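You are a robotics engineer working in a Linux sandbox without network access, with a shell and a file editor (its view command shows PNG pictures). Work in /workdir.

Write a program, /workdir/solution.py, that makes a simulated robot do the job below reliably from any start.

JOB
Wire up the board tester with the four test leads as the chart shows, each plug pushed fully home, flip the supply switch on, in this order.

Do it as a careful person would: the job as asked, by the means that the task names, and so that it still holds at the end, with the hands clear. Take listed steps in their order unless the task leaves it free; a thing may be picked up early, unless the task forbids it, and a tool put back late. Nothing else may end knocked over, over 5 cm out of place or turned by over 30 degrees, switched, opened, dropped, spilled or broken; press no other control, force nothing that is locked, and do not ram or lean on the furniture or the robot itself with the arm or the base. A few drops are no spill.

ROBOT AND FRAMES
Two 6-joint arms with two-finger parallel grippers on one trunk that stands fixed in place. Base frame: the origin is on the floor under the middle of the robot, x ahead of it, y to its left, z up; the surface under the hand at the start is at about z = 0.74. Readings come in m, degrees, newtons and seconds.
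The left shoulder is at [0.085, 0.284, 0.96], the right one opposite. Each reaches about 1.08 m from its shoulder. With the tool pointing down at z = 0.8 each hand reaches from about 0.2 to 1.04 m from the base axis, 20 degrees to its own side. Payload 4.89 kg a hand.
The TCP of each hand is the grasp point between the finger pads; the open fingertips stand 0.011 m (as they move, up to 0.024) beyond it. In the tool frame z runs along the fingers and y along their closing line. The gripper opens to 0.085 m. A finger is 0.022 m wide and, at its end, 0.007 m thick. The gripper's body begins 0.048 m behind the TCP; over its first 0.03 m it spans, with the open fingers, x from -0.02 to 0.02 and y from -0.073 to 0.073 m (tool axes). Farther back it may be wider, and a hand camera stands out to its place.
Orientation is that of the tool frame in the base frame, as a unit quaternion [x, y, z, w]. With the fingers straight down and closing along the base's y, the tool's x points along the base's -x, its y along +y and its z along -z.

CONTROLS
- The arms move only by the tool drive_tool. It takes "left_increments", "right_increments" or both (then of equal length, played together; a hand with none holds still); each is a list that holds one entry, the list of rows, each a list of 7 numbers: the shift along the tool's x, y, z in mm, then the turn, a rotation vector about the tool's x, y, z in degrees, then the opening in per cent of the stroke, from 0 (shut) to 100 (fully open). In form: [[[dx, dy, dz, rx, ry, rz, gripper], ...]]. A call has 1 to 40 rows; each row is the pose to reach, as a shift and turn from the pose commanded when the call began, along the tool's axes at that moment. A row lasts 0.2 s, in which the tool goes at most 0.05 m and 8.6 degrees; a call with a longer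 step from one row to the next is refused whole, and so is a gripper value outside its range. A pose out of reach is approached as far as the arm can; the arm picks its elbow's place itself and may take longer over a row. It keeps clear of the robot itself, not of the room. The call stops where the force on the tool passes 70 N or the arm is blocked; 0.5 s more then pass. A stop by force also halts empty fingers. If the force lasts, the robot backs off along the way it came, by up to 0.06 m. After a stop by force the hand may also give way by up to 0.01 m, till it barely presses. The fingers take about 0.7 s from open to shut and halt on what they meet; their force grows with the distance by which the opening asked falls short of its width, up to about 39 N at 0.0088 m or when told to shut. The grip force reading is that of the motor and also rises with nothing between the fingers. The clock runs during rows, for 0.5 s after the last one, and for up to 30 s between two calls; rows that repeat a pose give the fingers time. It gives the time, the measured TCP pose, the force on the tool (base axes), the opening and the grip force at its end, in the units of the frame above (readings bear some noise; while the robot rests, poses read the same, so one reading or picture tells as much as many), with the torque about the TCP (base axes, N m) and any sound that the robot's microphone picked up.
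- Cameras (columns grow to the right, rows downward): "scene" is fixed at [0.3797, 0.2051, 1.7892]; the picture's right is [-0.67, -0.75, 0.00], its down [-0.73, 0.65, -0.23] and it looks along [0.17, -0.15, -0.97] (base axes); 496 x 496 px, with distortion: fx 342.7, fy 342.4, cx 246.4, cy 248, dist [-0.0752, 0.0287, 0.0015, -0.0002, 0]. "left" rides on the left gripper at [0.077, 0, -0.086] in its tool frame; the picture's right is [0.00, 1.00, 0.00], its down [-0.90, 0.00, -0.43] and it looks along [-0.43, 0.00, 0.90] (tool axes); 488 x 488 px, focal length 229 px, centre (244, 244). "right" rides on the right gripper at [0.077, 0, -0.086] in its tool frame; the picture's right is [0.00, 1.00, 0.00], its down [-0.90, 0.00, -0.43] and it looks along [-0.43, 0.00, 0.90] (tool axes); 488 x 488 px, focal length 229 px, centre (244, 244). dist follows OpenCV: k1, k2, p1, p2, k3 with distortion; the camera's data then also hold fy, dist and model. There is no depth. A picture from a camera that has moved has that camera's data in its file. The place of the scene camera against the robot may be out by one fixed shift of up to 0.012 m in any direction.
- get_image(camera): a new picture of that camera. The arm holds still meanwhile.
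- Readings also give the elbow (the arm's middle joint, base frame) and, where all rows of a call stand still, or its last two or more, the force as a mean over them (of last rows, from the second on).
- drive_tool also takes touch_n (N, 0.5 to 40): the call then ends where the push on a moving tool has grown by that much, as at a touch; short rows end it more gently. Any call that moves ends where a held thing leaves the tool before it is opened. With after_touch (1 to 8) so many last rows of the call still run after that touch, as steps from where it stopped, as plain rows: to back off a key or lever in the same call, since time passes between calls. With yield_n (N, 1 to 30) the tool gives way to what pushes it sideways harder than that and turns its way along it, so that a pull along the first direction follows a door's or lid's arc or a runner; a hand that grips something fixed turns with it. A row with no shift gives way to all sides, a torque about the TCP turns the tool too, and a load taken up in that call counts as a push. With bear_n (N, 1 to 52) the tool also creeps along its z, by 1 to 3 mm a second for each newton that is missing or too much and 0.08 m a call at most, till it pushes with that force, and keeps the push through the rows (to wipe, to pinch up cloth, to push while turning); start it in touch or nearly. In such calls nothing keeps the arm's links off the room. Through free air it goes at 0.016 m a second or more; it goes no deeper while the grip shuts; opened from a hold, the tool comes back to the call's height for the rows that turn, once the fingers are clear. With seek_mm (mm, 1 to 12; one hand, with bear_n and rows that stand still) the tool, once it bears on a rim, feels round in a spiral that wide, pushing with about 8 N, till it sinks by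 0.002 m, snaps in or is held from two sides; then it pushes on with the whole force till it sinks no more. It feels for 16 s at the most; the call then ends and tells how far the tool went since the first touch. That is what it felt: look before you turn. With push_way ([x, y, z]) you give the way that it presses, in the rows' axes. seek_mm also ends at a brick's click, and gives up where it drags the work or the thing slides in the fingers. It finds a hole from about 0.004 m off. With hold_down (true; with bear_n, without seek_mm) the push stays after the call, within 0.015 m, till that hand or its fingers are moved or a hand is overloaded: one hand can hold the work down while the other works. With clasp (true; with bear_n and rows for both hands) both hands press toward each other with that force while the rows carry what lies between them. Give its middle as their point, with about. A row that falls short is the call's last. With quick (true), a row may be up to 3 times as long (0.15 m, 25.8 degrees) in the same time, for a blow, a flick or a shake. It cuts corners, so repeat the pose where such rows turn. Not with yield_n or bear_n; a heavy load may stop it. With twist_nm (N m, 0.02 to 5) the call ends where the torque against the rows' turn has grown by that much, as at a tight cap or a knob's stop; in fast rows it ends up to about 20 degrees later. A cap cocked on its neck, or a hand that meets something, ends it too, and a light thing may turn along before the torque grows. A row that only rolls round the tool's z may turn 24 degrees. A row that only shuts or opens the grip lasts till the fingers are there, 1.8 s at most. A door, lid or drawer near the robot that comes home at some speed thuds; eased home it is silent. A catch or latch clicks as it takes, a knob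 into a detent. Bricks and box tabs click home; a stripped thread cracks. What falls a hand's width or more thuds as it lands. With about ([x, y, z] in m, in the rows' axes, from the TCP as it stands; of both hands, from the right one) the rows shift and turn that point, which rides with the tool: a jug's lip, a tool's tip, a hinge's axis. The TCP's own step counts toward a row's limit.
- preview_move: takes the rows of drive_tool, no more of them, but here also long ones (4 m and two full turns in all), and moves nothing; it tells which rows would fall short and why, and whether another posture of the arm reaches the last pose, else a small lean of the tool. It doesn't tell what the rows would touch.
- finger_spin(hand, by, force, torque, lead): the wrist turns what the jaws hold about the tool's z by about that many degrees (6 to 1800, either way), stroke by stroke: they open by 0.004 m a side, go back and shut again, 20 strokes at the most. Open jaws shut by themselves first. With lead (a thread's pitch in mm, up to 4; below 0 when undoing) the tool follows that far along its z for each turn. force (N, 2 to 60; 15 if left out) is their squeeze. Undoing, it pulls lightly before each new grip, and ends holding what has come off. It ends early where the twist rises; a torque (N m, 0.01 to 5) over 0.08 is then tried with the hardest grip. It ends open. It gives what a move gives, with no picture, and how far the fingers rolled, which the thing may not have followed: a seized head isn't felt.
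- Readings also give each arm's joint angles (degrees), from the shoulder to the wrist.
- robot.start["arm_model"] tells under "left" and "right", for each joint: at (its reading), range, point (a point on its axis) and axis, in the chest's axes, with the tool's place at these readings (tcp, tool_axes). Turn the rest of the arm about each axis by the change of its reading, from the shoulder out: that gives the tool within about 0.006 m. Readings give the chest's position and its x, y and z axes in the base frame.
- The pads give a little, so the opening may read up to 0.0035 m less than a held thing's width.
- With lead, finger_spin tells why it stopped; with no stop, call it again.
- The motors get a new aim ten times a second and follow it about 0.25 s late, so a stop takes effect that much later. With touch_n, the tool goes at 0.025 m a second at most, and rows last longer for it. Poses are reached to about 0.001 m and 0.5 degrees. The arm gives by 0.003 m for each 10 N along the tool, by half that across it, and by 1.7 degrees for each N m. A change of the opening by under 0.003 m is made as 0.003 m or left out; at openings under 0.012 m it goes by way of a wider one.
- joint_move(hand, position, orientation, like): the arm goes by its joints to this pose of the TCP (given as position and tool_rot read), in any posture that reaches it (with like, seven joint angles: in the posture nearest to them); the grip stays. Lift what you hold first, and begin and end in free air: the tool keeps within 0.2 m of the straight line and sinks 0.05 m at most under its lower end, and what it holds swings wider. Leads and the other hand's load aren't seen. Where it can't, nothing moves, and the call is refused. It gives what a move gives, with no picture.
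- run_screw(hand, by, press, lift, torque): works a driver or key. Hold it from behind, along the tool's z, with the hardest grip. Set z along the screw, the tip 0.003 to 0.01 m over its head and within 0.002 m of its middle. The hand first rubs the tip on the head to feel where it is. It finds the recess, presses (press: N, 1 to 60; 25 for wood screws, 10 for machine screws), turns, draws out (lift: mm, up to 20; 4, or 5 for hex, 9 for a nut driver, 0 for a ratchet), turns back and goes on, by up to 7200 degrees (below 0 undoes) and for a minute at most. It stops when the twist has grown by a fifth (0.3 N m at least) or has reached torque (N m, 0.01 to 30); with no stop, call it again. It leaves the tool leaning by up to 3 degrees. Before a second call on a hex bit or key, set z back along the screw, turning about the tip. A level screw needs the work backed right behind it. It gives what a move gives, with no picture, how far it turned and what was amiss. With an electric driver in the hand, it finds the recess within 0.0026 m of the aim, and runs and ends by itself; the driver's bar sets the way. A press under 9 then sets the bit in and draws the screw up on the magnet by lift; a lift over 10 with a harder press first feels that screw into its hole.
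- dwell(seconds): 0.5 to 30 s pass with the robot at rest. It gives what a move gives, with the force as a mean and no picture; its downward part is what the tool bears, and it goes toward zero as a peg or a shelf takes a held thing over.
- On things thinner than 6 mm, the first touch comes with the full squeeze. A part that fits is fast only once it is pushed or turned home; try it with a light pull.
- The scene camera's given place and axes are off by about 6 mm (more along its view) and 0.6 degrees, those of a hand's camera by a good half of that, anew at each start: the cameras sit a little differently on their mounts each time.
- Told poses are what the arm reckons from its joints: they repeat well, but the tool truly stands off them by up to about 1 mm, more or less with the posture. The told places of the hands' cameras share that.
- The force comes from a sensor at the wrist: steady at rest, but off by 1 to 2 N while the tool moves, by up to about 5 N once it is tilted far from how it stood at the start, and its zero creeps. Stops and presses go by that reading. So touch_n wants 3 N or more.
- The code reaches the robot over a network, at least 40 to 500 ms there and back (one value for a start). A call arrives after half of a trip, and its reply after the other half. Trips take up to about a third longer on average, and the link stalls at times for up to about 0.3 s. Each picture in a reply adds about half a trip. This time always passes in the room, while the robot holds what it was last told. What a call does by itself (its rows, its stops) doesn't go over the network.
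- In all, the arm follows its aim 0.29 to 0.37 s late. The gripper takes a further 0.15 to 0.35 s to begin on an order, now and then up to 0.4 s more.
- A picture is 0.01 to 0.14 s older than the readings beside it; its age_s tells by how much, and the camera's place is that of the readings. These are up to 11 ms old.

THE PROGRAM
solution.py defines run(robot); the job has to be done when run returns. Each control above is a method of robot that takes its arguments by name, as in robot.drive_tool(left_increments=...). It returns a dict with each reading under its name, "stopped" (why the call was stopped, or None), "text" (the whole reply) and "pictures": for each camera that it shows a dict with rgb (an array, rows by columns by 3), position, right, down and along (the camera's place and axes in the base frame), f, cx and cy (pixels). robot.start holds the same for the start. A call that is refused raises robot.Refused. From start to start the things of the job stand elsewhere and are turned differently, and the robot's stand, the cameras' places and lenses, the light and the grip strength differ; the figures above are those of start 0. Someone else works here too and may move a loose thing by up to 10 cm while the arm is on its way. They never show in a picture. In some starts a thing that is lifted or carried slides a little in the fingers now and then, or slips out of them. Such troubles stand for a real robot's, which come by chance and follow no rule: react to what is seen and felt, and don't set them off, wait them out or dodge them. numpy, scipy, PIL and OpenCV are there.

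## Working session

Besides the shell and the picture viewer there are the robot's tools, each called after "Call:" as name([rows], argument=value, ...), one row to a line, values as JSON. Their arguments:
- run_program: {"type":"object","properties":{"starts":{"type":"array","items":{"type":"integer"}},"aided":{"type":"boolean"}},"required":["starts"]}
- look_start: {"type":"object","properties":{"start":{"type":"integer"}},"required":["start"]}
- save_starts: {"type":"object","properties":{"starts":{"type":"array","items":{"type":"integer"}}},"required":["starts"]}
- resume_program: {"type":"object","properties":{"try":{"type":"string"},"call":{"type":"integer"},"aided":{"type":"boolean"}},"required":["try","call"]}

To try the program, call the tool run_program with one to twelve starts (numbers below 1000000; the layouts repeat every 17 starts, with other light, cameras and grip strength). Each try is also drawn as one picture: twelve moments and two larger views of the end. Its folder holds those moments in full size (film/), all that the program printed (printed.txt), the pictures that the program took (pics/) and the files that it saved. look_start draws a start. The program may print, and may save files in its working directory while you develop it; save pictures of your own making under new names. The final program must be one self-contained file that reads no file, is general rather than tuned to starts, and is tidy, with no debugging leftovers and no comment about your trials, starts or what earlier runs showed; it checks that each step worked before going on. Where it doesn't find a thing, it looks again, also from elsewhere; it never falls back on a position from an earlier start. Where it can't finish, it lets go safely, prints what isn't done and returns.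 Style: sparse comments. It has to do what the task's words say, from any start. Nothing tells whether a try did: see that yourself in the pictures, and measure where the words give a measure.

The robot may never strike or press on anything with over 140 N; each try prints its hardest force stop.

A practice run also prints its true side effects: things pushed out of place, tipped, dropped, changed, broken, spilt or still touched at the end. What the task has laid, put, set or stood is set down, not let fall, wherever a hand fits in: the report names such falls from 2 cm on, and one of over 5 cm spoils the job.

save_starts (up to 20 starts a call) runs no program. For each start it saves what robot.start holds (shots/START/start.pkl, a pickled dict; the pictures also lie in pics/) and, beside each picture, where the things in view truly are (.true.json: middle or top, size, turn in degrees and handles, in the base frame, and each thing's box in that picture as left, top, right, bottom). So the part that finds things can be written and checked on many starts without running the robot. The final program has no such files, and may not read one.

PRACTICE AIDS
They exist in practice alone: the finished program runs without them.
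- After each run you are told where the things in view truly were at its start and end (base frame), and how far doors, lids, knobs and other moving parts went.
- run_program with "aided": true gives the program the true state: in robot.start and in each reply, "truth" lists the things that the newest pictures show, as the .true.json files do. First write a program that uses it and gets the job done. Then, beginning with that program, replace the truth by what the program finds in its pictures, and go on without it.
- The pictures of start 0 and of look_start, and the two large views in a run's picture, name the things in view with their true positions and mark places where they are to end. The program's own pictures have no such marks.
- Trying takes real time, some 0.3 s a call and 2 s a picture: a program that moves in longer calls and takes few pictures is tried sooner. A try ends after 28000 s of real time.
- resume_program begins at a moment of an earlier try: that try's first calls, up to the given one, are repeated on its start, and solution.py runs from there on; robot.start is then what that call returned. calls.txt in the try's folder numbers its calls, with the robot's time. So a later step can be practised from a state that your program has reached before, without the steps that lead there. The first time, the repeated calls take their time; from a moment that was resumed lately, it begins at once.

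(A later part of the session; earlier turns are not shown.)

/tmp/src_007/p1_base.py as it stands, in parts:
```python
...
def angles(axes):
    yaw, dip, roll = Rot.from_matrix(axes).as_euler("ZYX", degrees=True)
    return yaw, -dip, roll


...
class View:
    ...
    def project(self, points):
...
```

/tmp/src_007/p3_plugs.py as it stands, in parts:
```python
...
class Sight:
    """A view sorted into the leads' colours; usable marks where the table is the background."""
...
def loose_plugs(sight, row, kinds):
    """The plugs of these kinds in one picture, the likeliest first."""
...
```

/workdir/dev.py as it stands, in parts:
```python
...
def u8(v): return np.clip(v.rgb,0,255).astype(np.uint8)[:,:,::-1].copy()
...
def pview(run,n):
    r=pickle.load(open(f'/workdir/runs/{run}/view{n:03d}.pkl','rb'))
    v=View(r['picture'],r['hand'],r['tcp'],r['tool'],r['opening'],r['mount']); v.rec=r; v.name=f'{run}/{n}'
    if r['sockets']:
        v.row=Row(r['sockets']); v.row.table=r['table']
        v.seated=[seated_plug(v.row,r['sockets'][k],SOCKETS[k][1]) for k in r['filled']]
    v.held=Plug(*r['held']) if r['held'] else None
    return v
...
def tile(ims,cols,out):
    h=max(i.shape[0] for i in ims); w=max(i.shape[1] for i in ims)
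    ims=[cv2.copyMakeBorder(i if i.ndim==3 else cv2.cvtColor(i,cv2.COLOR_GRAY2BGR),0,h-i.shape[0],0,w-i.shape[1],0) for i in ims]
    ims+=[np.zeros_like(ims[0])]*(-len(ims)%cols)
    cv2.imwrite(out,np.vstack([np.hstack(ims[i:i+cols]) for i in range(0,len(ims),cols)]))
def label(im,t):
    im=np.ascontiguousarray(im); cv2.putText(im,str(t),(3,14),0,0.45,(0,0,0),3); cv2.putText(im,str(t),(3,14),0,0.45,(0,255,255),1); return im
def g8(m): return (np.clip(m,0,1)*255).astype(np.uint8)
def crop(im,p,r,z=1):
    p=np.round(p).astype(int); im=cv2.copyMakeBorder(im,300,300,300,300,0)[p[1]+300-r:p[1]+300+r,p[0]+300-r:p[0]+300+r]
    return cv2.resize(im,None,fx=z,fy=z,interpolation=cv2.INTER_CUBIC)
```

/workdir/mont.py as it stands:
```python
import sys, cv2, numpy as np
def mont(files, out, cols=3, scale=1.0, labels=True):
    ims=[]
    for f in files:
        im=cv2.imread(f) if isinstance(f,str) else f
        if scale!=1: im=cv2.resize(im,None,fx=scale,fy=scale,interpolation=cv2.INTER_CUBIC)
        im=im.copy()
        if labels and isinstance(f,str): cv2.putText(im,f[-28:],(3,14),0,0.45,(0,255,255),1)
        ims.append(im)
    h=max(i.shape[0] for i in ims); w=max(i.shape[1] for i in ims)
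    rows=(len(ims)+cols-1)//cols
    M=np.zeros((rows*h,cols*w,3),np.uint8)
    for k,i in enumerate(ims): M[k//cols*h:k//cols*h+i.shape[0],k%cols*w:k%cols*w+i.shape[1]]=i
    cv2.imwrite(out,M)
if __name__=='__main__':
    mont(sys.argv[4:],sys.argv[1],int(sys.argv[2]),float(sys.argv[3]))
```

Call:
run_program(starts=[36,40,45,46,49,35,41,47,37,42,34,48])

```text
start 36: the program ran to its end; ended at 446 s after 244 calls; force stops 0; side effects: none; picture: runs/011_start36/film.png
truly, at the start (base frame, m): black test lead middle [0.65, 0.33, 0.742]; black test plug middle [0.788, 0.343, 0.745], turned -108.0 degrees; black test plug middle [0.757, 0.248, 0.745], turned -109.0 degrees; red test lead middle [0.699, 0.292, 0.743]; red test plug middle [0.836, 0.285, 0.745], turned -115.0 degrees; red test plug middle [0.794, 0.195, 0.745], turned -115.0 degrees; white test lead middle [0.604, -0.076, 0.742]; white test plug middle [0.67, 0.04, 0.744], turned -51.0 degrees; white test plug middle [0.732, -0.038, 0.744], turned -51.0 degrees; yellow test lead middle [0.628, -0.254, 0.742]; yellow test plug middle [0.743, -0.186, 0.745], turned -81.0 degrees; yellow test plug middle [0.759, -0.285, 0.745], turned -81.0 degrees; supply switch middle [0.936, 0.297, 0.817], slid to 0.0 (shut 0.0, open 0.014)
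truly, at the end (base frame, m): black test lead middle [0.735, 0.172, 0.756]; black test plug middle [0.853, 0.28, 0.774], turned -90.0 degrees; black test plug middle [0.853, 0.067, 0.774], turned -90.0 degrees; red test lead middle [0.728, 0.168, 0.755]; red test plug middle [0.853, 0.232, 0.774], turned -90.0 degrees; red test plug middle [0.853, 0.115, 0.774], turned -90.0 degrees; white test lead middle [0.73, -0.077, 0.756]; white test plug middle [0.851, -0.008, 0.774], turned -90.0 degrees; white test plug middle [0.85, -0.137, 0.774], turned -90.0 degrees; yellow test lead middle [0.73, -0.284, 0.755]; yellow test plug middle [0.852, -0.213, 0.774], turned -90.0 degrees; yellow test plug middle [0.852, -0.345, 0.774], turned -90.0 degrees; supply switch middle [0.936, 0.283, 0.817], slid to 0.014 (shut 0.0, open 0.014)
truly, parts that move: supply switch slides from 0 (shut) to 14 (open) mm: 0 at the start, 0 to 14 on the way, 14 at the end
time 445.8 views 47 {'off aim': 1}
All leads are in and the supply is on.

start 40: the program ran to its end; ended at 503 s after 253 calls; force stops 0; side effects: none; picture: runs/011_start40/film.png
truly, at the start (base frame, m): black test lead middle [0.594, 0.141, 0.743]; black test plug middle [0.706, 0.218, 0.745], turned -77.0 degrees; black test plug middle [0.729, 0.121, 0.745], turned -74.0 degrees; red test lead middle [0.7, 0.079, 0.742]; red test plug middle [0.81, 0.159, 0.745], turned -77.0 degrees; red test plug middle [0.836, 0.062, 0.745], turned -76.0 degrees; white test lead middle [0.635, -0.175, 0.742]; white test plug middle [0.701, -0.06, 0.744], turned -52.0 degrees; white test plug middle [0.762, -0.139, 0.744], turned -52.0 degrees; yellow test lead middle [0.594, -0.316, 0.742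]; yellow test plug middle [0.727, -0.301, 0.745], turned -106.0 degrees; yellow test plug middle [0.699, -0.398, 0.745], turned -106.0 degrees; supply switch middle [0.936, 0.197, 0.817], slid to 0.0 (shut 0.0, open 0.014); reject tray middle [0.806, 0.55, 0.751], turned -90.0 degrees
truly, at the end (base frame, m): black test lead middle [0.734, 0.075, 0.757]; black test plug middle [0.853, 0.18, 0.774], turned -90.0 degrees; black test plug middle [0.853, -0.033, 0.774], turned -90.0 degrees; red test lead middle [0.729, 0.069, 0.754]; red test plug middle [0.853, 0.132, 0.774], turned -90.0 degrees; red test plug middle [0.853, 0.015, 0.774], turned -90.0 degrees; white test lead middle [0.73, -0.176, 0.756]; white test plug middle [0.851, -0.108, 0.774], turned -90.0 degrees; white test plug middle [0.85, -0.237, 0.774], turned -90.0 degrees; yellow test lead middle [0.73, -0.383, 0.755]; yellow test plug middle [0.852, -0.313, 0.774], turned -90.0 degrees; yellow test plug middle [0.852, -0.445, 0.774], turned -90.0 degrees; supply switch middle [0.936, 0.183, 0.817], slid to 0.014 (shut 0.0, open 0.014)
truly, parts that move: supply switch slides from 0 (shut) to 14 (open) mm: 0 at the start, 0 to 14 on the way, 14 at the end
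time 503.1 views 47 {'off aim': 6}
All leads are in and the supply is on.

start 45: the program ran to its end; ended at 1115 s after 542 calls; force stops 0; side effects: none; picture: runs/011_start45/film.png
truly, at the start (base frame, m): black test lead middle [0.573, 0.157, 0.743]; black test plug middle [0.7, 0.216, 0.745], turned -84.0 degrees; black test plug middle [0.699, 0.127, 0.746], turned -81.0 degrees; red test lead middle [0.634, 0.061, 0.742]; red test plug middle [0.771, 0.06, 0.745], turned -112.0 degrees; red test plug middle [0.734, -0.033, 0.745], turned -112.0 degrees; white test lead middle [0.568, -0.187, 0.742]; white test plug middle [0.692, -0.138, 0.744], turned -90.0 degrees; white test plug middle [0.69, -0.238, 0.744], turned -90.0 degrees; yellow test lead middle [0.67, -0.355, 0.742]; yellow test plug middle [0.802, -0.377, 0.745], turned -121.0 degrees; yellow test plug middle [0.75, -0.462, 0.745], turned -121.0 degrees; supply switch middle [0.886, 0.197, 0.817], slid to 0.0 (shut 0.0, open 0.014)
truly, at the end (base frame, m): black test lead middle [0.629, 0.194, 0.749]; black test plug middle [0.803, 0.18, 0.774], turned -90.0 degrees; black test plug middle [0.676, 0.135, 0.745], turned -90.0 degrees; red test lead middle [0.678, 0.079, 0.756]; red test plug middle [0.803, 0.132, 0.774], turned -90.0 degrees; red test plug middle [0.803, 0.015, 0.774], turned -90.0 degrees; white test lead middle [0.68, -0.167, 0.756]; white test plug middle [0.801, -0.108, 0.774], turned -90.0 degrees; white test plug middle [0.8, -0.237, 0.774], turned -90.0 degrees; yellow test lead middle [0.68, -0.375, 0.755]; yellow test plug middle [0.802, -0.313, 0.774], turned -90.0 degrees; yellow test plug middle [0.802, -0.445, 0.774],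 turned -90.0 degrees; supply switch middle [0.886, 0.197, 0.817], slid to 0.0 (shut 0.0, open 0.014); reject tray middle [0.756, 0.55, 0.751], turned -90.0 degrees
truly, parts that move: supply switch slides from 0 (shut) to 14 (open) mm: 0 at the start, 0 to 0 on the way, 0 at the end
Stopped: a plug would not go in
time 1114.7 views 170 {'not there': 43, 'off aim': 7}
Not done: plug in tester -, switch on

start 46: the program ran to its end; ended at 500 s after 268 calls; force stops 0; side effects: none; picture: runs/011_start46/film.png
truly, at the start (base frame, m): black test lead middle [0.56, 0.206, 0.742]; black test plug middle [0.696, 0.203, 0.745], turned -113.0 degrees; black test plug middle [0.657, 0.111, 0.745], turned -113.0 degrees; red test lead middle [0.656, -0.092, 0.742]; red test plug middle [0.738, 0.017, 0.745], turned -59.0 degrees; red test plug middle [0.791, -0.069, 0.745], turned -59.0 degrees; white test lead middle [0.551, -0.168, 0.743]; white test plug middle [0.659, -0.088, 0.744], turned -72.0 degrees; white test plug middle [0.682, -0.185, 0.744], turned -75.0 degrees; yellow test lead middle [0.626, -0.317, 0.742]; yellow test plug middle [0.756, -0.349, 0.745], turned -126.0 degrees; yellow test plug middle [0.697, -0.43, 0.745], turned -126.0 degrees; supply switch middle [0.886, 0.197, 0.817], slid to 0.0 (shut 0.0, open 0.014)
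truly, at the end (base frame, m): black test lead middle [0.684, 0.076, 0.757]; black test plug middle [0.803, 0.18, 0.774], turned -90.0 degrees; black test plug middle [0.803, -0.033, 0.774], turned -91.0 degrees; red test lead middle [0.679, 0.066, 0.754]; red test plug middle [0.803, 0.132, 0.774], turned -90.0 degrees; red test plug middle [0.803, 0.015, 0.774], turned -90.0 degrees; white test lead middle [0.68, -0.176, 0.757]; white test plug middle [0.801, -0.108, 0.775], turned -90.0 degrees; white test plug middle [0.8, -0.237, 0.774], turned -90.0 degrees; yellow test lead middle [0.68, -0.374, 0.755]; yellow test plug middle [0.802, -0.313, 0.774], turned -90.0 degrees; yellow test plug middle [0.802, -0.445, 0.774], turned -91.0 degrees; supply switch middle [0.886, 0.183, 0.817], slid to 0.014 (shut 0.0, open 0.014); reject tray middle [0.756, 0.55, 0.751], turned -90.0 degrees
truly, parts that move: supply switch slides from 0 (shut) to 14 (open) mm: 0 at the start, 0 to 14 on the way, 14 at the end
time 500.4 views 51 {'tug': 1, 'HIGH': 3, 'COVERED': 2, 'not there': 1, 'off aim': 5}
All leads are in and the supply is on.

start 49: the program ran to its end; ended at 529 s after 248 calls; force stops 0; side effects: none; picture: runs/011_start49/film.png
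truly, at the start (base frame, m): black test lead middle [0.701, 0.256, 0.742]; black test plug middle [0.786, 0.363, 0.745], turned -60.0 degrees; black test plug middle [0.836, 0.276, 0.745], turned -60.0 degrees; red test lead middle [0.688, 0.101, 0.742]; red test plug middle [0.778, 0.203, 0.745], turned -63.0 degrees; red test plug middle [0.824, 0.114, 0.745], turned -63.0 degrees; white test lead middle [0.679, -0.194, 0.742]; white test plug middle [0.771, -0.098, 0.744], turned -66.0 degrees; white test plug middle [0.811, -0.189, 0.744], turned -66.0 degrees; yellow test lead middle [0.72, -0.361, 0.742]; yellow test plug middle [0.849, -0.326, 0.745], turned -97.0 degrees; yellow test plug middle [0.837, -0.425, 0.745], turned -97.0 degrees; supply switch middle [0.936, 0.247, 0.817], slid to 0.0 (shut 0.0, open 0.014)
truly, at the end (base frame, m): black test lead middle [0.77, 0.089, 0.766]; black test plug middle [0.853, 0.23, 0.774], turned -90.0 degrees; black test plug middle [0.853, 0.017, 0.774], turned -90.0 degrees; red test lead middle [0.728, 0.126, 0.754]; red test plug middle [0.853, 0.182, 0.774], turned -90.0 degrees; red test plug middle [0.853, 0.065, 0.774], turned -90.0 degrees; white test lead middle [0.73, -0.118, 0.756]; white test plug middle [0.851, -0.058, 0.774], turned -90.0 degrees; white test plug middle [0.85, -0.187, 0.774], turned -90.0 degrees; yellow test lead middle [0.73, -0.325, 0.755]; yellow test plug middle [0.852, -0.263, 0.774], turned -90.0 degrees; yellow test plug middle [0.852, -0.395, 0.774], turned -90.0 degrees; supply switch middle [0.936, 0.233, 0.817], slid to 0.014 (shut 0.0, open 0.014)
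truly, parts that move: supply switch slides from 0 (shut) to 14 (open) mm: 0 at the start, 0 to 14 on the way, 14 at the end
time 529.0 views 46 {'off aim': 5}
All leads are in and the supply is on.

start 35: the program ran to its end; ended at 635 s after 297 calls; force stops 0; side effects: none; picture: runs/011_start35/film.png
truly, at the start (base frame, m): black test lead middle [0.649, 0.363, 0.742]; black test plug middle [0.782, 0.395, 0.745], turned -98.0 degrees; black test plug middle [0.768, 0.296, 0.745], turned -98.0 degrees; red test lead middle [0.686, 0.054, 0.744]; red test plug middle [0.771, 0.162, 0.745], turned -58.0 degrees; red test plug middle [0.821, 0.075, 0.745], turned -57.0 degrees; white test lead middle [0.62, -0.062, 0.744]; white test plug middle [0.744, -0.056, 0.744], turned -122.0 degrees; white test plug middle [0.722, -0.156, 0.744], turned -103.0 degrees; yellow test lead middle [0.694, -0.167, 0.742]; yellow test plug middle [0.823, -0.132, 0.745], turned -97.0 degrees; yellow test plug middle [0.812, -0.232, 0.745], turned -99.0 degrees; supply switch middle [0.936, 0.297, 0.817], slid to 0.0 (shut 0.0, open 0.014)
truly, at the end (base frame, m): black test lead middle [0.749, 0.142, 0.763]; black test plug middle [0.853, 0.28, 0.774], turned -90.0 degrees; black test plug middle [0.853, 0.067, 0.774], turned -90.0 degrees; red test lead middle [0.742, 0.134, 0.754]; red test plug middle [0.853, 0.232, 0.774], turned -90.0 degrees; red test plug middle [0.853, 0.115, 0.774], turned -90.0 degrees; white test lead middle [0.747, -0.025, 0.756]; white test plug middle [0.851, -0.007, 0.774], turned -94.0 degrees; white test plug middle [0.85, -0.137, 0.774], turned -90.0 degrees; yellow test lead middle [0.731, -0.27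, 0.754]; yellow test plug middle [0.852, -0.213, 0.774], turned -90.0 degrees; yellow test plug middle [0.852, -0.345, 0.774], turned -90.0 degrees; supply switch middle [0.936, 0.283, 0.817], slid to 0.014 (shut 0.0, open 0.014)
truly, parts that move: supply switch slides from 0 (shut) to 14 (open) mm: 0 at the start, 0 to 14 on the way, 14 at the end
time 634.4 views 57 {'SNAG': 1, 'FAILED': 1, 'tug': 1, 'HIGH': 5, 'not there': 3, 'off aim': 2}
All leads are in and the supply is on.

start 41: the program ran to its end; ended at 500 s after 280 calls; force stops 0; side effects: none; picture: runs/011_start41/film.png
truly, at the start (base frame, m): black test lead middle [0.588, 0.249, 0.742]; black test plug middle [0.721, 0.28, 0.745], turned -98.0 degrees; black test plug middle [0.707, 0.181, 0.745], turned -98.0 degrees; red test lead middle [0.63, 0.055, 0.742]; red test plug middle [0.744, 0.131, 0.745], turned -78.0 degrees; red test plug middle [0.765, 0.033, 0.745], turned -78.0 degrees; white test lead middle [0.645, -0.125, 0.742]; white test plug middle [0.735, -0.027, 0.744], turned -64.0 degrees; white test plug middle [0.778, -0.117, 0.744], turned -64.0 degrees; yellow test lead middle [0.641, -0.335, 0.742]; yellow test plug middle [0.727, -0.233, 0.745], turned -62.0 degrees; yellow test plug middle [0.774, -0.321, 0.745], turned -62.0 degrees; supply switch middle [0.886, 0.247, 0.817], slid to 0.0 (shut 0.0, open 0.014)
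truly, at the end (base frame, m): black test lead middle [0.684, 0.125, 0.757]; black test plug middle [0.803, 0.23, 0.774], turned -90.0 degrees; black test plug middle [0.803, 0.017, 0.774], turned -90.0 degrees; red test lead middle [0.679, 0.113, 0.754]; red test plug middle [0.803, 0.182, 0.774], turned -90.0 degrees; red test plug middle [0.803, 0.065, 0.774], turned -90.0 degrees; white test lead middle [0.68, -0.126, 0.756]; white test plug middle [0.801, -0.058, 0.774], turned -90.0 degrees; white test plug middle [0.8, -0.187, 0.774], turned -90.0 degrees; yellow test lead middle [0.68, -0.325, 0.755]; yellow test plug middle [0.802, -0.263, 0.774], turned -90.0 degrees; yellow test plug middle [0.802, -0.395, 0.774], turned -90.0 degrees; supply switch middle [0.886, 0.233, 0.817], slid to 0.014 (shut 0.0, open 0.014)
truly, parts that move: supply switch slides from 0 (shut) to 14 (open) mm: 0 at the start, 0 to 14 on the way, 14 at the end
time 499.5 views 49 {'RING': 4, 'FAILED': 1, 'off aim': 4}
All leads are in and the supply is on.

start 47: the program ran to its end; ended at 528 s after 285 calls; force stops 0; side effects: none; picture: runs/011_start47/film.png
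truly, at the start (base frame, m): black test lead middle [0.593, 0.265, 0.742]; black test plug middle [0.711, 0.333, 0.745], turned -82.0 degrees; black test plug middle [0.726, 0.234, 0.745], turned -82.0 degrees; red test lead middle [0.67, 0.145, 0.742]; red test plug middle [0.796, 0.199, 0.745], turned -88.0 degrees; red test plug middle [0.799, 0.099, 0.745], turned -88.0 degrees; white test lead middle [0.593, 0.034, 0.742]; white test plug middle [0.726, 0.03, 0.744], turned -114.0 degrees; white test plug middle [0.685, -0.061, 0.744], turned -114.0 degrees; yellow test lead middle [0.651, -0.334, 0.742]; yellow test plug middle [0.73, -0.226, 0.745], turned -58.0 degrees; yellow test plug middle [0.783, -0.311, 0.745], turned -58.0 degrees; supply switch middle [0.936, 0.297, 0.817], slid to 0.0 (shut 0.0, open 0.014)
truly, at the end (base frame, m): black test lead middle [0.735, 0.175, 0.755]; black test plug middle [0.853, 0.28, 0.774], turned -90.0 degrees; black test plug middle [0.853, 0.067, 0.774], turned -89.0 degrees; red test lead middle [0.743, 0.126, 0.765]; red test plug middle [0.853, 0.232, 0.774], turned -90.0 degrees; red test plug middle [0.853, 0.115, 0.774], turned -90.0 degrees; white test lead middle [0.73, -0.067, 0.756]; white test plug middle [0.851, -0.008, 0.774], turned -90.0 degrees; white test plug middle [0.85, -0.137, 0.774], turned -90.0 degrees; yellow test lead middle [0.73, -0.284, 0.755]; yellow test plug middle [0.852, -0.213, 0.774], turned -90.0 degrees; yellow test plug middle [0.852, -0.345, 0.774], turned -90.0 degrees; supply switch middle [0.936, 0.283, 0.817], slid to 0.014 (shut 0.0, open 0.014)
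truly, parts that move: supply switch slides from 0 (shut) to 14 (open) mm: 0 at the start, 0 to 14 on the way, 14 at the end
time 528.2 views 52 {'RING': 2, 'SNAG': 1, 'FAILED': 1, 'HIGH': 2, 'COVERED': 2, 'off aim': 8}
All leads are in and the supply is on.

start 37: the program ran to its end; ended at 471 s after 251 calls; force stops 0; side effects: none; picture: runs/011_start37/film.png
truly, at the start (base frame, m): black test lead middle [0.491, 0.309, 0.742]; black test plug middle [0.616, 0.364, 0.745], turned -88.0 degrees; black test plug middle [0.62, 0.264, 0.745], turned -88.0 degrees; red test lead middle [0.554, 0.155, 0.742]; red test plug middle [0.689, 0.131, 0.745], turned -122.0 degrees; red test plug middle [0.636, 0.046, 0.745], turned -122.0 degrees; white test lead middle [0.476, -0.148, 0.742]; white test plug middle [0.581, -0.066, 0.744], turned -74.0 degrees; white test plug middle [0.608, -0.162, 0.744], turned -74.0 degrees; yellow test lead middle [0.461, -0.318, 0.742]; yellow test plug middle [0.575, -0.248, 0.745], turned -80.0 degrees; yellow test plug middle [0.592, -0.347, 0.745], turned -80.0 degrees; supply switch middle [0.786, 0.247, 0.817], slid to 0.0 (shut 0.0, open 0.014); reject tray middle [0.656, 0.6, 0.751], turned -90.0 degrees
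truly, at the end (base frame, m): black test lead middle [0.584, 0.122, 0.757]; black test plug middle [0.703, 0.23, 0.774], turned -90.0 degrees; black test plug middle [0.703, 0.017, 0.774], turned -90.0 degrees; red test lead middle [0.578, 0.126, 0.754]; red test plug middle [0.703, 0.182, 0.774], turned -90.0 degrees; red test plug middle [0.703, 0.065, 0.774], turned -90.0 degrees; white test lead middle [0.58, -0.118, 0.756]; white test plug middle [0.701, -0.058, 0.774], turned -90.0 degrees; yellow test lead middle [0.58, -0.325, 0.755]; yellow test plug middle [0.702, -0.263, 0.774], turned -90.0 degrees; yellow test plug middle [0.702, -0.395, 0.774], turned -90.0 degrees; supply switch middle [0.786, 0.233, 0.817], slid to 0.014 (shut 0.0, open 0.014); reject tray middle [0.656, 0.6, 0.751], turned -90.0 degrees
truly, parts that move: supply switch slides from 0 (shut) to 14 (open) mm: 0 at the start, 0 to 14 on the way, 14 at the end
time 471.3 views 47 {'off aim': 3}
All leads are in and the supply is on.

start 42: the program ran to its end; ended at 493 s after 254 calls; force stops 0; side effects: none; picture: runs/011_start42/film.png
truly, at the start (base frame, m): black test lead middle [0.53, 0.251, 0.742]; black test plug middle [0.638, 0.335, 0.745], turned -74.0 degrees; black test plug middle [0.666, 0.239, 0.745], turned -74.0 degrees; red test lead middle [0.489, 0.073, 0.743]; red test plug middle [0.607, 0.143, 0.745], turned -81.0 degrees; red test plug middle [0.622, 0.038, 0.745], turned -84.0 degrees; white test lead middle [0.442, -0.025, 0.743]; white test plug middle [0.561, -0.013, 0.744], turned -112.0 degrees; white test plug middle [0.558, -0.11, 0.744], turned -108.0 degrees; yellow test lead middle [0.458, -0.366, 0.742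]; yellow test plug middle [0.56, -0.278, 0.745], turned -71.0 degrees; yellow test plug middle [0.592, -0.373, 0.745], turned -71.0 degrees; supply switch middle [0.786, 0.247, 0.817], slid to 0.0 (shut 0.0, open 0.014); reject tray middle [0.656, 0.6, 0.751], turned -90.0 degrees
truly, at the end (base frame, m): black test lead middle [0.598, 0.092, 0.755]; black test plug middle [0.703, 0.23, 0.774], turned -90.0 degrees; black test plug middle [0.703, 0.017, 0.774], turned -90.0 degrees; red test lead middle [0.598, 0.076, 0.755]; red test plug middle [0.703, 0.182, 0.774], turned -90.0 degrees; red test plug middle [0.703, 0.065, 0.774], turned -90.0 degrees; white test lead middle [0.592, -0.085, 0.756]; white test plug middle [0.701, -0.058, 0.775], turned -90.0 degrees; white test plug middle [0.7, -0.187, 0.774], turned -90.0 degrees; yellow test lead middle [0.58, -0.334, 0.755]; yellow test plug middle [0.702, -0.263, 0.774], turned -90.0 degrees; yellow test plug middle [0.702, -0.395, 0.774], turned -90.0 degrees; supply switch middle [0.786, 0.233, 0.817], slid to 0.014 (shut 0.0, open 0.014); reject tray middle [0.656, 0.6, 0.751], turned -90.0 degrees
truly, parts that move: supply switch slides from 0 (shut) to 14 (open) mm: 0 at the start, 0 to 14 on the way, 14 at the end
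time 492.6 views 49 {'not there': 1, 'off aim': 4}
All leads are in and the supply is on.

start 34: the program ran to its end; ended at 451 s after 245 calls; force stops 0; side effects: none; picture: runs/011_start34/film.png
truly, at the start (base frame, m): black test lead middle [0.48, 0.366, 0.742]; black test plug middle [0.616, 0.357, 0.745], turned -116.0 degrees; black test plug middle [0.573, 0.266, 0.745], turned -116.0 degrees; red test lead middle [0.549, 0.055, 0.743]; red test plug middle [0.621, 0.171, 0.745], turned -54.0 degrees; red test plug middle [0.681, 0.091, 0.745], turned -53.0 degrees; white test lead middle [0.516, 0.02, 0.743]; white test plug middle [0.65, 0.011, 0.745], turned -113.0 degrees; white test plug middle [0.605, -0.078, 0.744], turned -116.0 degrees; yellow test lead middle [0.385, -0.225, 0.737]; yellow test plug middle [0.512, -0.187, 0.745], turned -95.0 degrees; yellow test plug middle [0.503, -0.286, 0.745], turned -95.0 degrees; supply switch middle [0.786, 0.297, 0.817], slid to 0.0 (shut 0.0, open 0.014)
truly, at the end (base frame, m): black test lead middle [0.585, 0.175, 0.756]; black test plug middle [0.703, 0.28, 0.774], turned -90.0 degrees; black test plug middle [0.703, 0.067, 0.774], turned -90.0 degrees; red test lead middle [0.589, 0.136, 0.755]; red test plug middle [0.703, 0.232, 0.774], turned -90.0 degrees; red test plug middle [0.703, 0.115, 0.774], turned -90.0 degrees; white test lead middle [0.598, -0.023, 0.758]; white test plug middle [0.701, -0.008, 0.774], turned -91.0 degrees; white test plug middle [0.7, -0.137, 0.774], turned -90.0 degrees; yellow test lead middle [0.58, -0.275, 0.755]; yellow test plug middle [0.702, -0.213, 0.774], turned -90.0 degrees; yellow test plug middle [0.702,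 -0.345, 0.774], turned -90.0 degrees; supply switch middle [0.786, 0.283, 0.817], slid to 0.014 (shut 0.0, open 0.014); reject tray middle [0.656, 0.65, 0.751], turned -90.0 degrees
truly, parts that move: supply switch slides from 0 (shut) to 14 (open) mm: 0 at the start, 0 to 14 on the way, 14 at the end
time 451.3 views 48 {'off aim': 1}
All leads are in and the supply is on.

start 48: the program ran to its end; ended at 451 s after 248 calls; force stops 0; side effects: none; picture: runs/011_start48/film.png
truly, at the start (base frame, m): black test lead middle [0.512, 0.16, 0.742]; black test plug middle [0.609, 0.255, 0.745], turned -67.0 degrees; black test plug middle [0.648, 0.163, 0.745], turned -67.0 degrees; red test lead middle [0.489, -0.004, 0.742]; red test plug middle [0.567, 0.108, 0.745], turned -56.0 degrees; red test plug middle [0.623, 0.025, 0.745], turned -56.0 degrees; white test lead middle [0.547, -0.185, 0.742]; white test plug middle [0.676, -0.151, 0.744], turned -97.0 degrees; white test plug middle [0.663, -0.25, 0.744], turned -97.0 degrees; yellow test lead middle [0.396, -0.318, 0.739]; yellow test plug middle [0.513, -0.253, 0.745], turned -83.0 degrees; yellow test plug middle [0.525, -0.352, 0.745], turned -83.0 degrees; supply switch middle [0.786, 0.197, 0.817], slid to 0.0 (shut 0.0, open 0.014)
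truly, at the end (base frame, m): black test lead middle [0.584, 0.075, 0.757]; black test plug middle [0.703, 0.18, 0.774], turned -90.0 degrees; black test plug middle [0.703, -0.033, 0.774], turned -90.0 degrees; red test lead middle [0.579, 0.063, 0.754]; red test plug middle [0.703, 0.132, 0.774], turned -90.0 degrees; red test plug middle [0.703, 0.015, 0.774], turned -90.0 degrees; white test lead middle [0.58, -0.176, 0.756]; white test plug middle [0.701, -0.108, 0.774], turned -90.0 degrees; white test plug middle [0.7, -0.237, 0.774], turned -90.0 degrees; yellow test lead middle [0.58, -0.374, 0.755]; yellow test plug middle [0.702, -0.313, 0.774], turned -90.0 degrees; yellow test plug middle [0.702, -0.445, 0.774], turned -90.0 degrees; supply switch middle [0.786, 0.183, 0.817], slid to 0.014 (shut 0.0, open 0.014); reject tray middle [0.656, 0.55, 0.751], turned -90.0 degrees
truly, parts that move: supply switch slides from 0 (shut) to 14 (open) mm: 0 at the start, 0 to 14 on the way, 14 at the end
time 451.1 views 47 {'off aim': 2}
All leads are in and the supply is on.
```

```bash
cd /workdir; grep -v -E ' step | probe ' runs/011_start45/log.txt | cut -c1-170 | awk 'NR<=28 || (NR>=72 && NR<=104)'; cat v/t1.py; cat dev.py
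```

```text
  16.0 measure 50 0.11 [ 0.   1.9 -3.5 -0.1 -0.1 -0.1] [-0.1  3.2 -2.  -0.1  0.2  0.2] -0.07
  16.0 measure 44 0.1 [ 0.1  1.8 -3.6 -0.1 -0.1 -0.1] [ 0.1  3.1 -2.1 -0.1  0.2  0.1] -0.07
  16.0 sockets [816.6, 181.2, 774.3] [816.6, 133.0, 774.3] [816.6, 15.8, 774.3] [816.3, -32.3, 774.4] [816.3, -107.5, 774.1] [815.8, -236.8, 774.5] [815.8, -312.8, 774.4]
  28.1 plug supply + left red [0.768 0.063 0.746] -22 q 1.0
  30.0   view 13 plug [767.3  63.2 745.8] -22 q 1.0 cost 0.00 in tool [-5.  -0.  18.4] lean 0 open 21   tried 0
  36.5   down True 1.3 xy [-0.2 -0.3]
  38.8   shut 0.0112 40.0 [-0.5  0.5 -0.2]
  49.1   slid 0.38 0.79
  49.1   off centre 0.98 0.93
  49.1   socket seen [0. 0. 0.] 0.92 table 741.6
  65.8     heard: snap
  68.9   HOME     [15.8  0.  -0.1] [-0.2  0.2  0.2] [ 2.6 -1.8 -1.6] 0.0107 
  71.2 plug tester + left red [ 0.73  -0.03   0.746] -22 q 0.99
  75.2   view 16 plug [730.9 -29.9 745.8] -22 q 1.0 cost 0.00 in tool [-5.   0.  19.7] lean 0 open 21   tried 0
  81.7   down True -0.1 xy [-0.8  0.5]
  84.1   shut 0.0107 40.0 [-0.1 -0.1 -0.1]
  92.0   slid -0.14 0.84
  92.0   off centre 0.74 0.91
  92.0   socket seen [0.  0.2 0.3] 0.89 table 741.5
 104.8     off aim left [-2.   0.1 -0.8] [-3.  -0.6 -1.4]
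 110.9     heard: snap
 113.9   HOME     [16.2 -0.3 -1.2] [-0.  -0.4  0.1] [-7.1  1.1 -1.5] 0.0107 
 116.7 plug supply - left black [0.696 0.218 0.746] 6 q 0.83
 120.8   view 19 plug [696.1 217.  745.8] 6 q 1.0 cost 0.00 in tool [-5.   0.  19.6] lean 0 open 21   tried 0
 127.3   down True -0.2 xy [ 1.  -0.1]
 129.5   shut 0.0107 39.4 [-0.3 -0.2 -0.2]
 136.4   slid -0.88 0.85
 136.4   off centre 0.75 0.88
 334.3   not there
 365.4 plug tester - right black [0.672 0.136 0.746] -1 q 0.72
 371.6   not there
 402.7 plug tester - right black [0.672 0.136 0.746] -1 q 0.74
 407.8   not there
 439.0 plug tester - right black [0.672 0.136 0.746] 0 q 0.73
 443.8   not there
 475.1 plug tester - right black [0.672 0.136 0.746] -1 q 0.72
 480.0   not there
 488.8     off aim right [-1.7  0.8 -1.4] [ 0.   0.2 -0.9]
 512.4 plug tester - right black [0.672 0.136 0.746] -1 q 0.71
 517.2   not there
 520.4 plug tester - right black [0.672 0.136 0.746] 0 q 0.88
 523.5   not there
 526.8 plug tester - right black [0.672 0.136 0.746] 0 q 0.85
 530.0   not there
 533.3 plug tester - right black [0.672 0.136 0.746] 0 q 0.85
 536.4   not there
 567.5 plug tester - right black [0.672 0.137 0.746] 0 q 0.75
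 572.4   not there
 575.6 plug tester - right black [0.672 0.137 0.746] 0 q 0.87
 578.7   not there
 581.9 plug tester - right black [0.672 0.136 0.746] 0 q 0.8
 585.0   not there
 588.2 plug tester - right black [0.672 0.137 0.746] 0 q 0.84
 591.4   not there
 594.5 plug tester - right black [0.672 0.136 0.746] 1 q 0.84
 597.7   not there
 600.9 plug tester - right black [0.672 0.136 0.746] 1 q 0.9
 604.0   not there
 607.2 plug tester - right black [0.672 0.136 0.746] 0 q 0.89
 611.6     off aim right [-0.1 -0.1  2.1] [-0.7  0.3 -0.2]
 611.6   not there
import sys
sys.path.insert(0,'/workdir')
from dev import *
run=sys.argv[1]; ns=[int(x) for x in sys.argv[2].split(',')]
cols=int(sys.argv[3]) if len(sys.argv)>3 else 3
tile([label(u8(pview(run,n)),n) for n in ns],cols,'/workdir/v/a.png')
import glob, json, os, pickle
import numpy as np
for f in sorted(glob.glob('/workdir/src/p*.py')): exec(compile(open(f).read(), f, 'exec'))
from mont import mont
CAMR=np.array([[0,1,0],[-0.9026,0,-0.4305],[-0.4305,0,0.9026]]).T
def loadv(f,opening=0.085,mount=np.zeros(6)):
    f=f[:-4]; d=json.load(open(f+'.json')); d['rgb']=cv2.imread(f+'.png')[:,:,::-1].copy()
    A=np.array([d[k] for k in ('right','down','along')]).T; tool=Rot.from_matrix(A@CAMR.T).as_matrix()
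    tcp=np.array(d['position'])-tool@[0.0767,0,-0.0856]
    v=View(d,f.split('_')[-1],tcp,tool,opening,mount); v.name=f; return v
def truth(s):
    T={}
    for c in ['scene','left','right']:
        for t in json.load(open(f'/workdir/shots/{s%17}/pics/000_{c}.true.json'))['things']: T[(t['name'],tuple(t['centre']))]=t
    return list(T.values())
OFF=dict(zip(SOCKETS,[-0.017,-0.065,-0.181,-0.229,-0.3045,-0.434,-0.510,-0.640]))
def true_sockets(s):
    sw=[t for t in truth(s) if 'switch' in t['name']][0]['centre']
    return {k:np.array([sw[0]-0.07,sw[1]+o,0.774]) for k,o in OFF.items()}
def u8(v): return np.clip(v.rgb,0,255).astype(np.uint8)[:,:,::-1].copy()
def true_plugs(things):
    out=[]
    for t in things:
        if 'plug' not in t['name']: continue
        k=t['name'].split()[0]
        if k=='white': k='usb_a' if t['size'][2]>0.045 else 'usb_c'
        sh=SHAPES[k]; A=heading(t['yaw']+90); p=np.array(t['centre'])-A[:,0]*(sh.pin-0.008)/2
        if p[2]<0.7465: p[2]=0.74+sh.height/2
        out.append((k,p,A))
    return out
def views005(s):
    P,M=pickle.load(open('/workdir/cal005.pkl','rb'))[s]
    return [loadv(f,0.085,M[f.split('_')[-1][:-4]]) for f in sorted(glob.glob(f'/workdir/runs/005_start{s}/pics/*t.png'))[2:]]
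def draw(v,plugs,im=None,z=1):
    im=cv2.resize(u8(v),None,fx=z,fy=z,interpolation=cv2.INTER_CUBIC) if im is None else im
    for p in plugs:
        for loc,r,n,name in edge_samples(v,p,('body','sleeve','pin')):
            q=(v.project(p.centre+p.axes@loc)+n*r/v.pixel_size(p.centre)+0.5)*z-0.5
            cv2.circle(im,tuple(np.round(q).astype(int).tolist()),0 if z<3 else 1,(0,255,0),-1)
    return im
def log(*a): pass
def pview(run,n):
    r=pickle.load(open(f'/workdir/runs/{run}/view{n:03d}.pkl','rb'))
    v=View(r['picture'],r['hand'],r['tcp'],r['tool'],r['opening'],r['mount']); v.rec=r; v.name=f'{run}/{n}'
    if r['sockets']:
        v.row=Row(r['sockets']); v.row.table=r['table']
        v.seated=[seated_plug(v.row,r['sockets'][k],SOCKETS[k][1]) for k in r['filled']]
    v.held=Plug(*r['held']) if r['held'] else None
    return v
def nviews(run): return len(glob.glob(f'/workdir/runs/{run}/view*.pkl'))
def tile(ims,cols,out):
    h=max(i.shape[0] for i in ims); w=max(i.shape[1] for i in ims)
    ims=[cv2.copyMakeBorder(i if i.ndim==3 else cv2.cvtColor(i,cv2.COLOR_GRAY2BGR),0,h-i.shape[0],0,w-i.shape[1],0) for i in ims]
    ims+=[np.zeros_like(ims[0])]*(-len(ims)%cols)
    cv2.imwrite(out,np.vstack([np.hstack(ims[i:i+cols]) for i in range(0,len(ims),cols)]))
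def label(im,t):
    im=np.ascontiguousarray(im); cv2.putText(im,str(t),(3,14),0,0.45,(0,0,0),3); cv2.putText(im,str(t),(3,14),0,0.45,(0,255,255),1); return im
def g8(m): return (np.clip(m,0,1)*255).astype(np.uint8)
def crop(im,p,r,z=1):
    p=np.round(p).astype(int); im=cv2.copyMakeBorder(im,300,300,300,300,0)[p[1]+300-r:p[1]+300+r,p[0]+300-r:p[0]+300+r]
    return cv2.resize(im,None,fx=z,fy=z,interpolation=cv2.INTER_CUBIC)
```

```bash
cd /workdir && grep -v -E ' step | probe |slid|off centre|socket seen|down |shut |heard|HOME' runs/011_start45/log.txt | cut -c1-130 | sed -n '10,36p'; python3 - <<'E'
from dev import *
run='011_start45'
for n in range(20,60):
    v=pview(run,n)
    print(n,v.hand,round(v.rec['t']),v.tcp.round(2), end=' | ')
E
```

```text
 120.8   view 19 plug [696.1 217.  745.8] 6 q 1.0 cost 0.00 in tool [-5.   0.  19.6] lean 0 open 21   tried 0
 150.2     off aim left [-2.  -0.3 -1.3] [-3.3 -0.4 -1.9]
 165.7     off aim left [-1.2 -2.3 -0.4] [ 0.2 -0.4 -0.2]
 165.7 plug tester data right usb_c [ 0.693 -0.137  0.744] 0 q 1.0
 170.8     off aim right [-0.9  2.1  0.2] [ 0.1  0.1 -0.1]
 170.8   view 22 plug [ 692.9 -138.   744.3] 0 q 1.0 cost 0.00 in tool [-4.5  0.  20.8] lean 0 open 23   tried 0
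 207.5 plug reader data right usb_a [ 0.69  -0.238  0.745] 0 q 1.0
 211.3   view 25 plug [ 690.4 -238.   744.8] -2 q 0.98 cost 0.00 in tool [-4.  -0.  18.8] lean 0 open 26   tried 0
 245.7 plug reader 12 V right yellow [ 0.803 -0.377  0.746] -31 q 0.9
 249.6   view 28 plug [ 803.  -376.7  745.8] -31 q 1.0 cost 0.61 in tool [-10.7  -0.   26.9] lean 24 open 21   tried 0
 288.5 plug block 12 V right yellow [ 0.75  -0.462  0.746] -31 q 1.0
 292.4   view 31 plug [ 749.8 -461.7  745.8] -27 q 0.98 cost 0.00 in tool [-3.   0.  17.9] lean 0 open 21   tried 0
 328.3 plug tester - right black [0.672 0.136 0.746] -1 q 0.67
 334.3   not there
 365.4 plug tester - right black [0.672 0.136 0.746] -1 q 0.72
 371.6   not there
 402.7 plug tester - right black [0.672 0.136 0.746] -1 q 0.74
 407.8   not there
 439.0 plug tester - right black [0.672 0.136 0.746] 0 q 0.73
 443.8   not there
 475.1 plug tester - right black [0.672 0.136 0.746] -1 q 0.72
 480.0   not there
 488.8     off aim right [-1.7  0.8 -1.4] [ 0.   0.2 -0.9]
 512.4 plug tester - right black [0.672 0.136 0.746] -1 q 0.71
 517.2   not there
 520.4 plug tester - right black [0.672 0.136 0.746] 0 q 0.88
 523.5   not there
20 left 130 [0.69 0.22 0.77] | 21 left 136 [0.74 0.18 0.8 ] | 22 right 171 [ 0.69 -0.14  0.84] | 23 right 179 [ 0.69 -0.14  0.76] | 24 right 186 [ 0.75 -0.11  0.79] | 25 right 211 [ 0.69 -0.24  0.83] | 26 right 220 [ 0.69 -0.24  0.76] | 27 right 227 [ 0.74 -0.24  0.79] | 28 right 250 [ 0.8  -0.38  0.84] | 29 right 259 [ 0.78 -0.37  0.77] | 30 right 270 [ 0.72 -0.31  0.8 ] | 31 right 292 [ 0.75 -0.46  0.83] | 32 right 301 [ 0.75 -0.46  0.77] | 33 right 308 [ 0.74 -0.45  0.79] | 34 right 334 [0.67 0.14 0.83] | 35 right 337 [ 0.71 -0.08  0.89] | 36 left 346 [0.71 0.06 0.89] | 37 right 354 [ 0.71 -0.22  0.89] |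 38 left 361 [0.71 0.2  0.89] | 39 right 372 [0.67 0.14 0.83] | 40 right 375 [ 0.71 -0.08  0.89] | 41 left 383 [0.71 0.06 0.89] | 42 right 391 [ 0.71 -0.22  0.89] | 43 left 399 [0.71 0.2  0.89] | 44 right 408 [0.67 0.14 0.83] | 45 right 411 [ 0.71 -0.08  0.89] | 46 left 419 [0.71 0.06 0.89] | 47 right 427 [ 0.71 -0.22  0.89] | 48 left 435 [0.71 0.2  0.89] | 49 right 444 [0.67 0.14 0.83] | 50 right 447 [ 0.71 -0.08  0.89] | 51 left 456 [0.71 0.06 0.89] | 52 right 464 [ 0.71 -0.22  0.89] | 53 left 471 [0.72 0.2  0.89] | 54 right 480 [0.67 0.14 0.83] | 55 right 483 [ 0.71 -0.08  0.89] | 56 left 493 [0.72 0.06 0.89] | 57 right 501 [ 0.71 -0.22  0.89] | 58 left 508 [0.72 0.2  0.89] | 59 right 517 [0.67 0.14 0.84] | 
```

```bash
cd /workdir && python3 - <<'E'
from dev import *
run='011_start45'
ims=[]
for n in (34,36,38):
    v=pview(run,n); s=Sight(v,v.row,v.seated)
    f=loose_plugs(s,v.row,['black'])
    print(n,[(p.centre.round(3),round(angles(p.axes)[0]),round(p.quality,2)) for p in f])
    c=v.project(np.array([0.672,0.136,0.745]))
    ims.append(label(crop(u8(v),c,110,2),n))
    ims.append(crop(cv2.cvtColor(g8(s.maps['black']*(0.4+0.6*s.usable)),cv2.COLOR_GRAY2BGR),c,110,2))
tile(ims[0::2]+ims[1::2],3,'v/a.png')
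E
```

```text
34 [(array([0.672, 0.136, 0.746]), 1, 0.48)]
36 [(array([0.672, 0.137, 0.746]), 0, 0.6)]
38 [(array([0.672, 0.136, 0.746]), -1, 0.72)]
```

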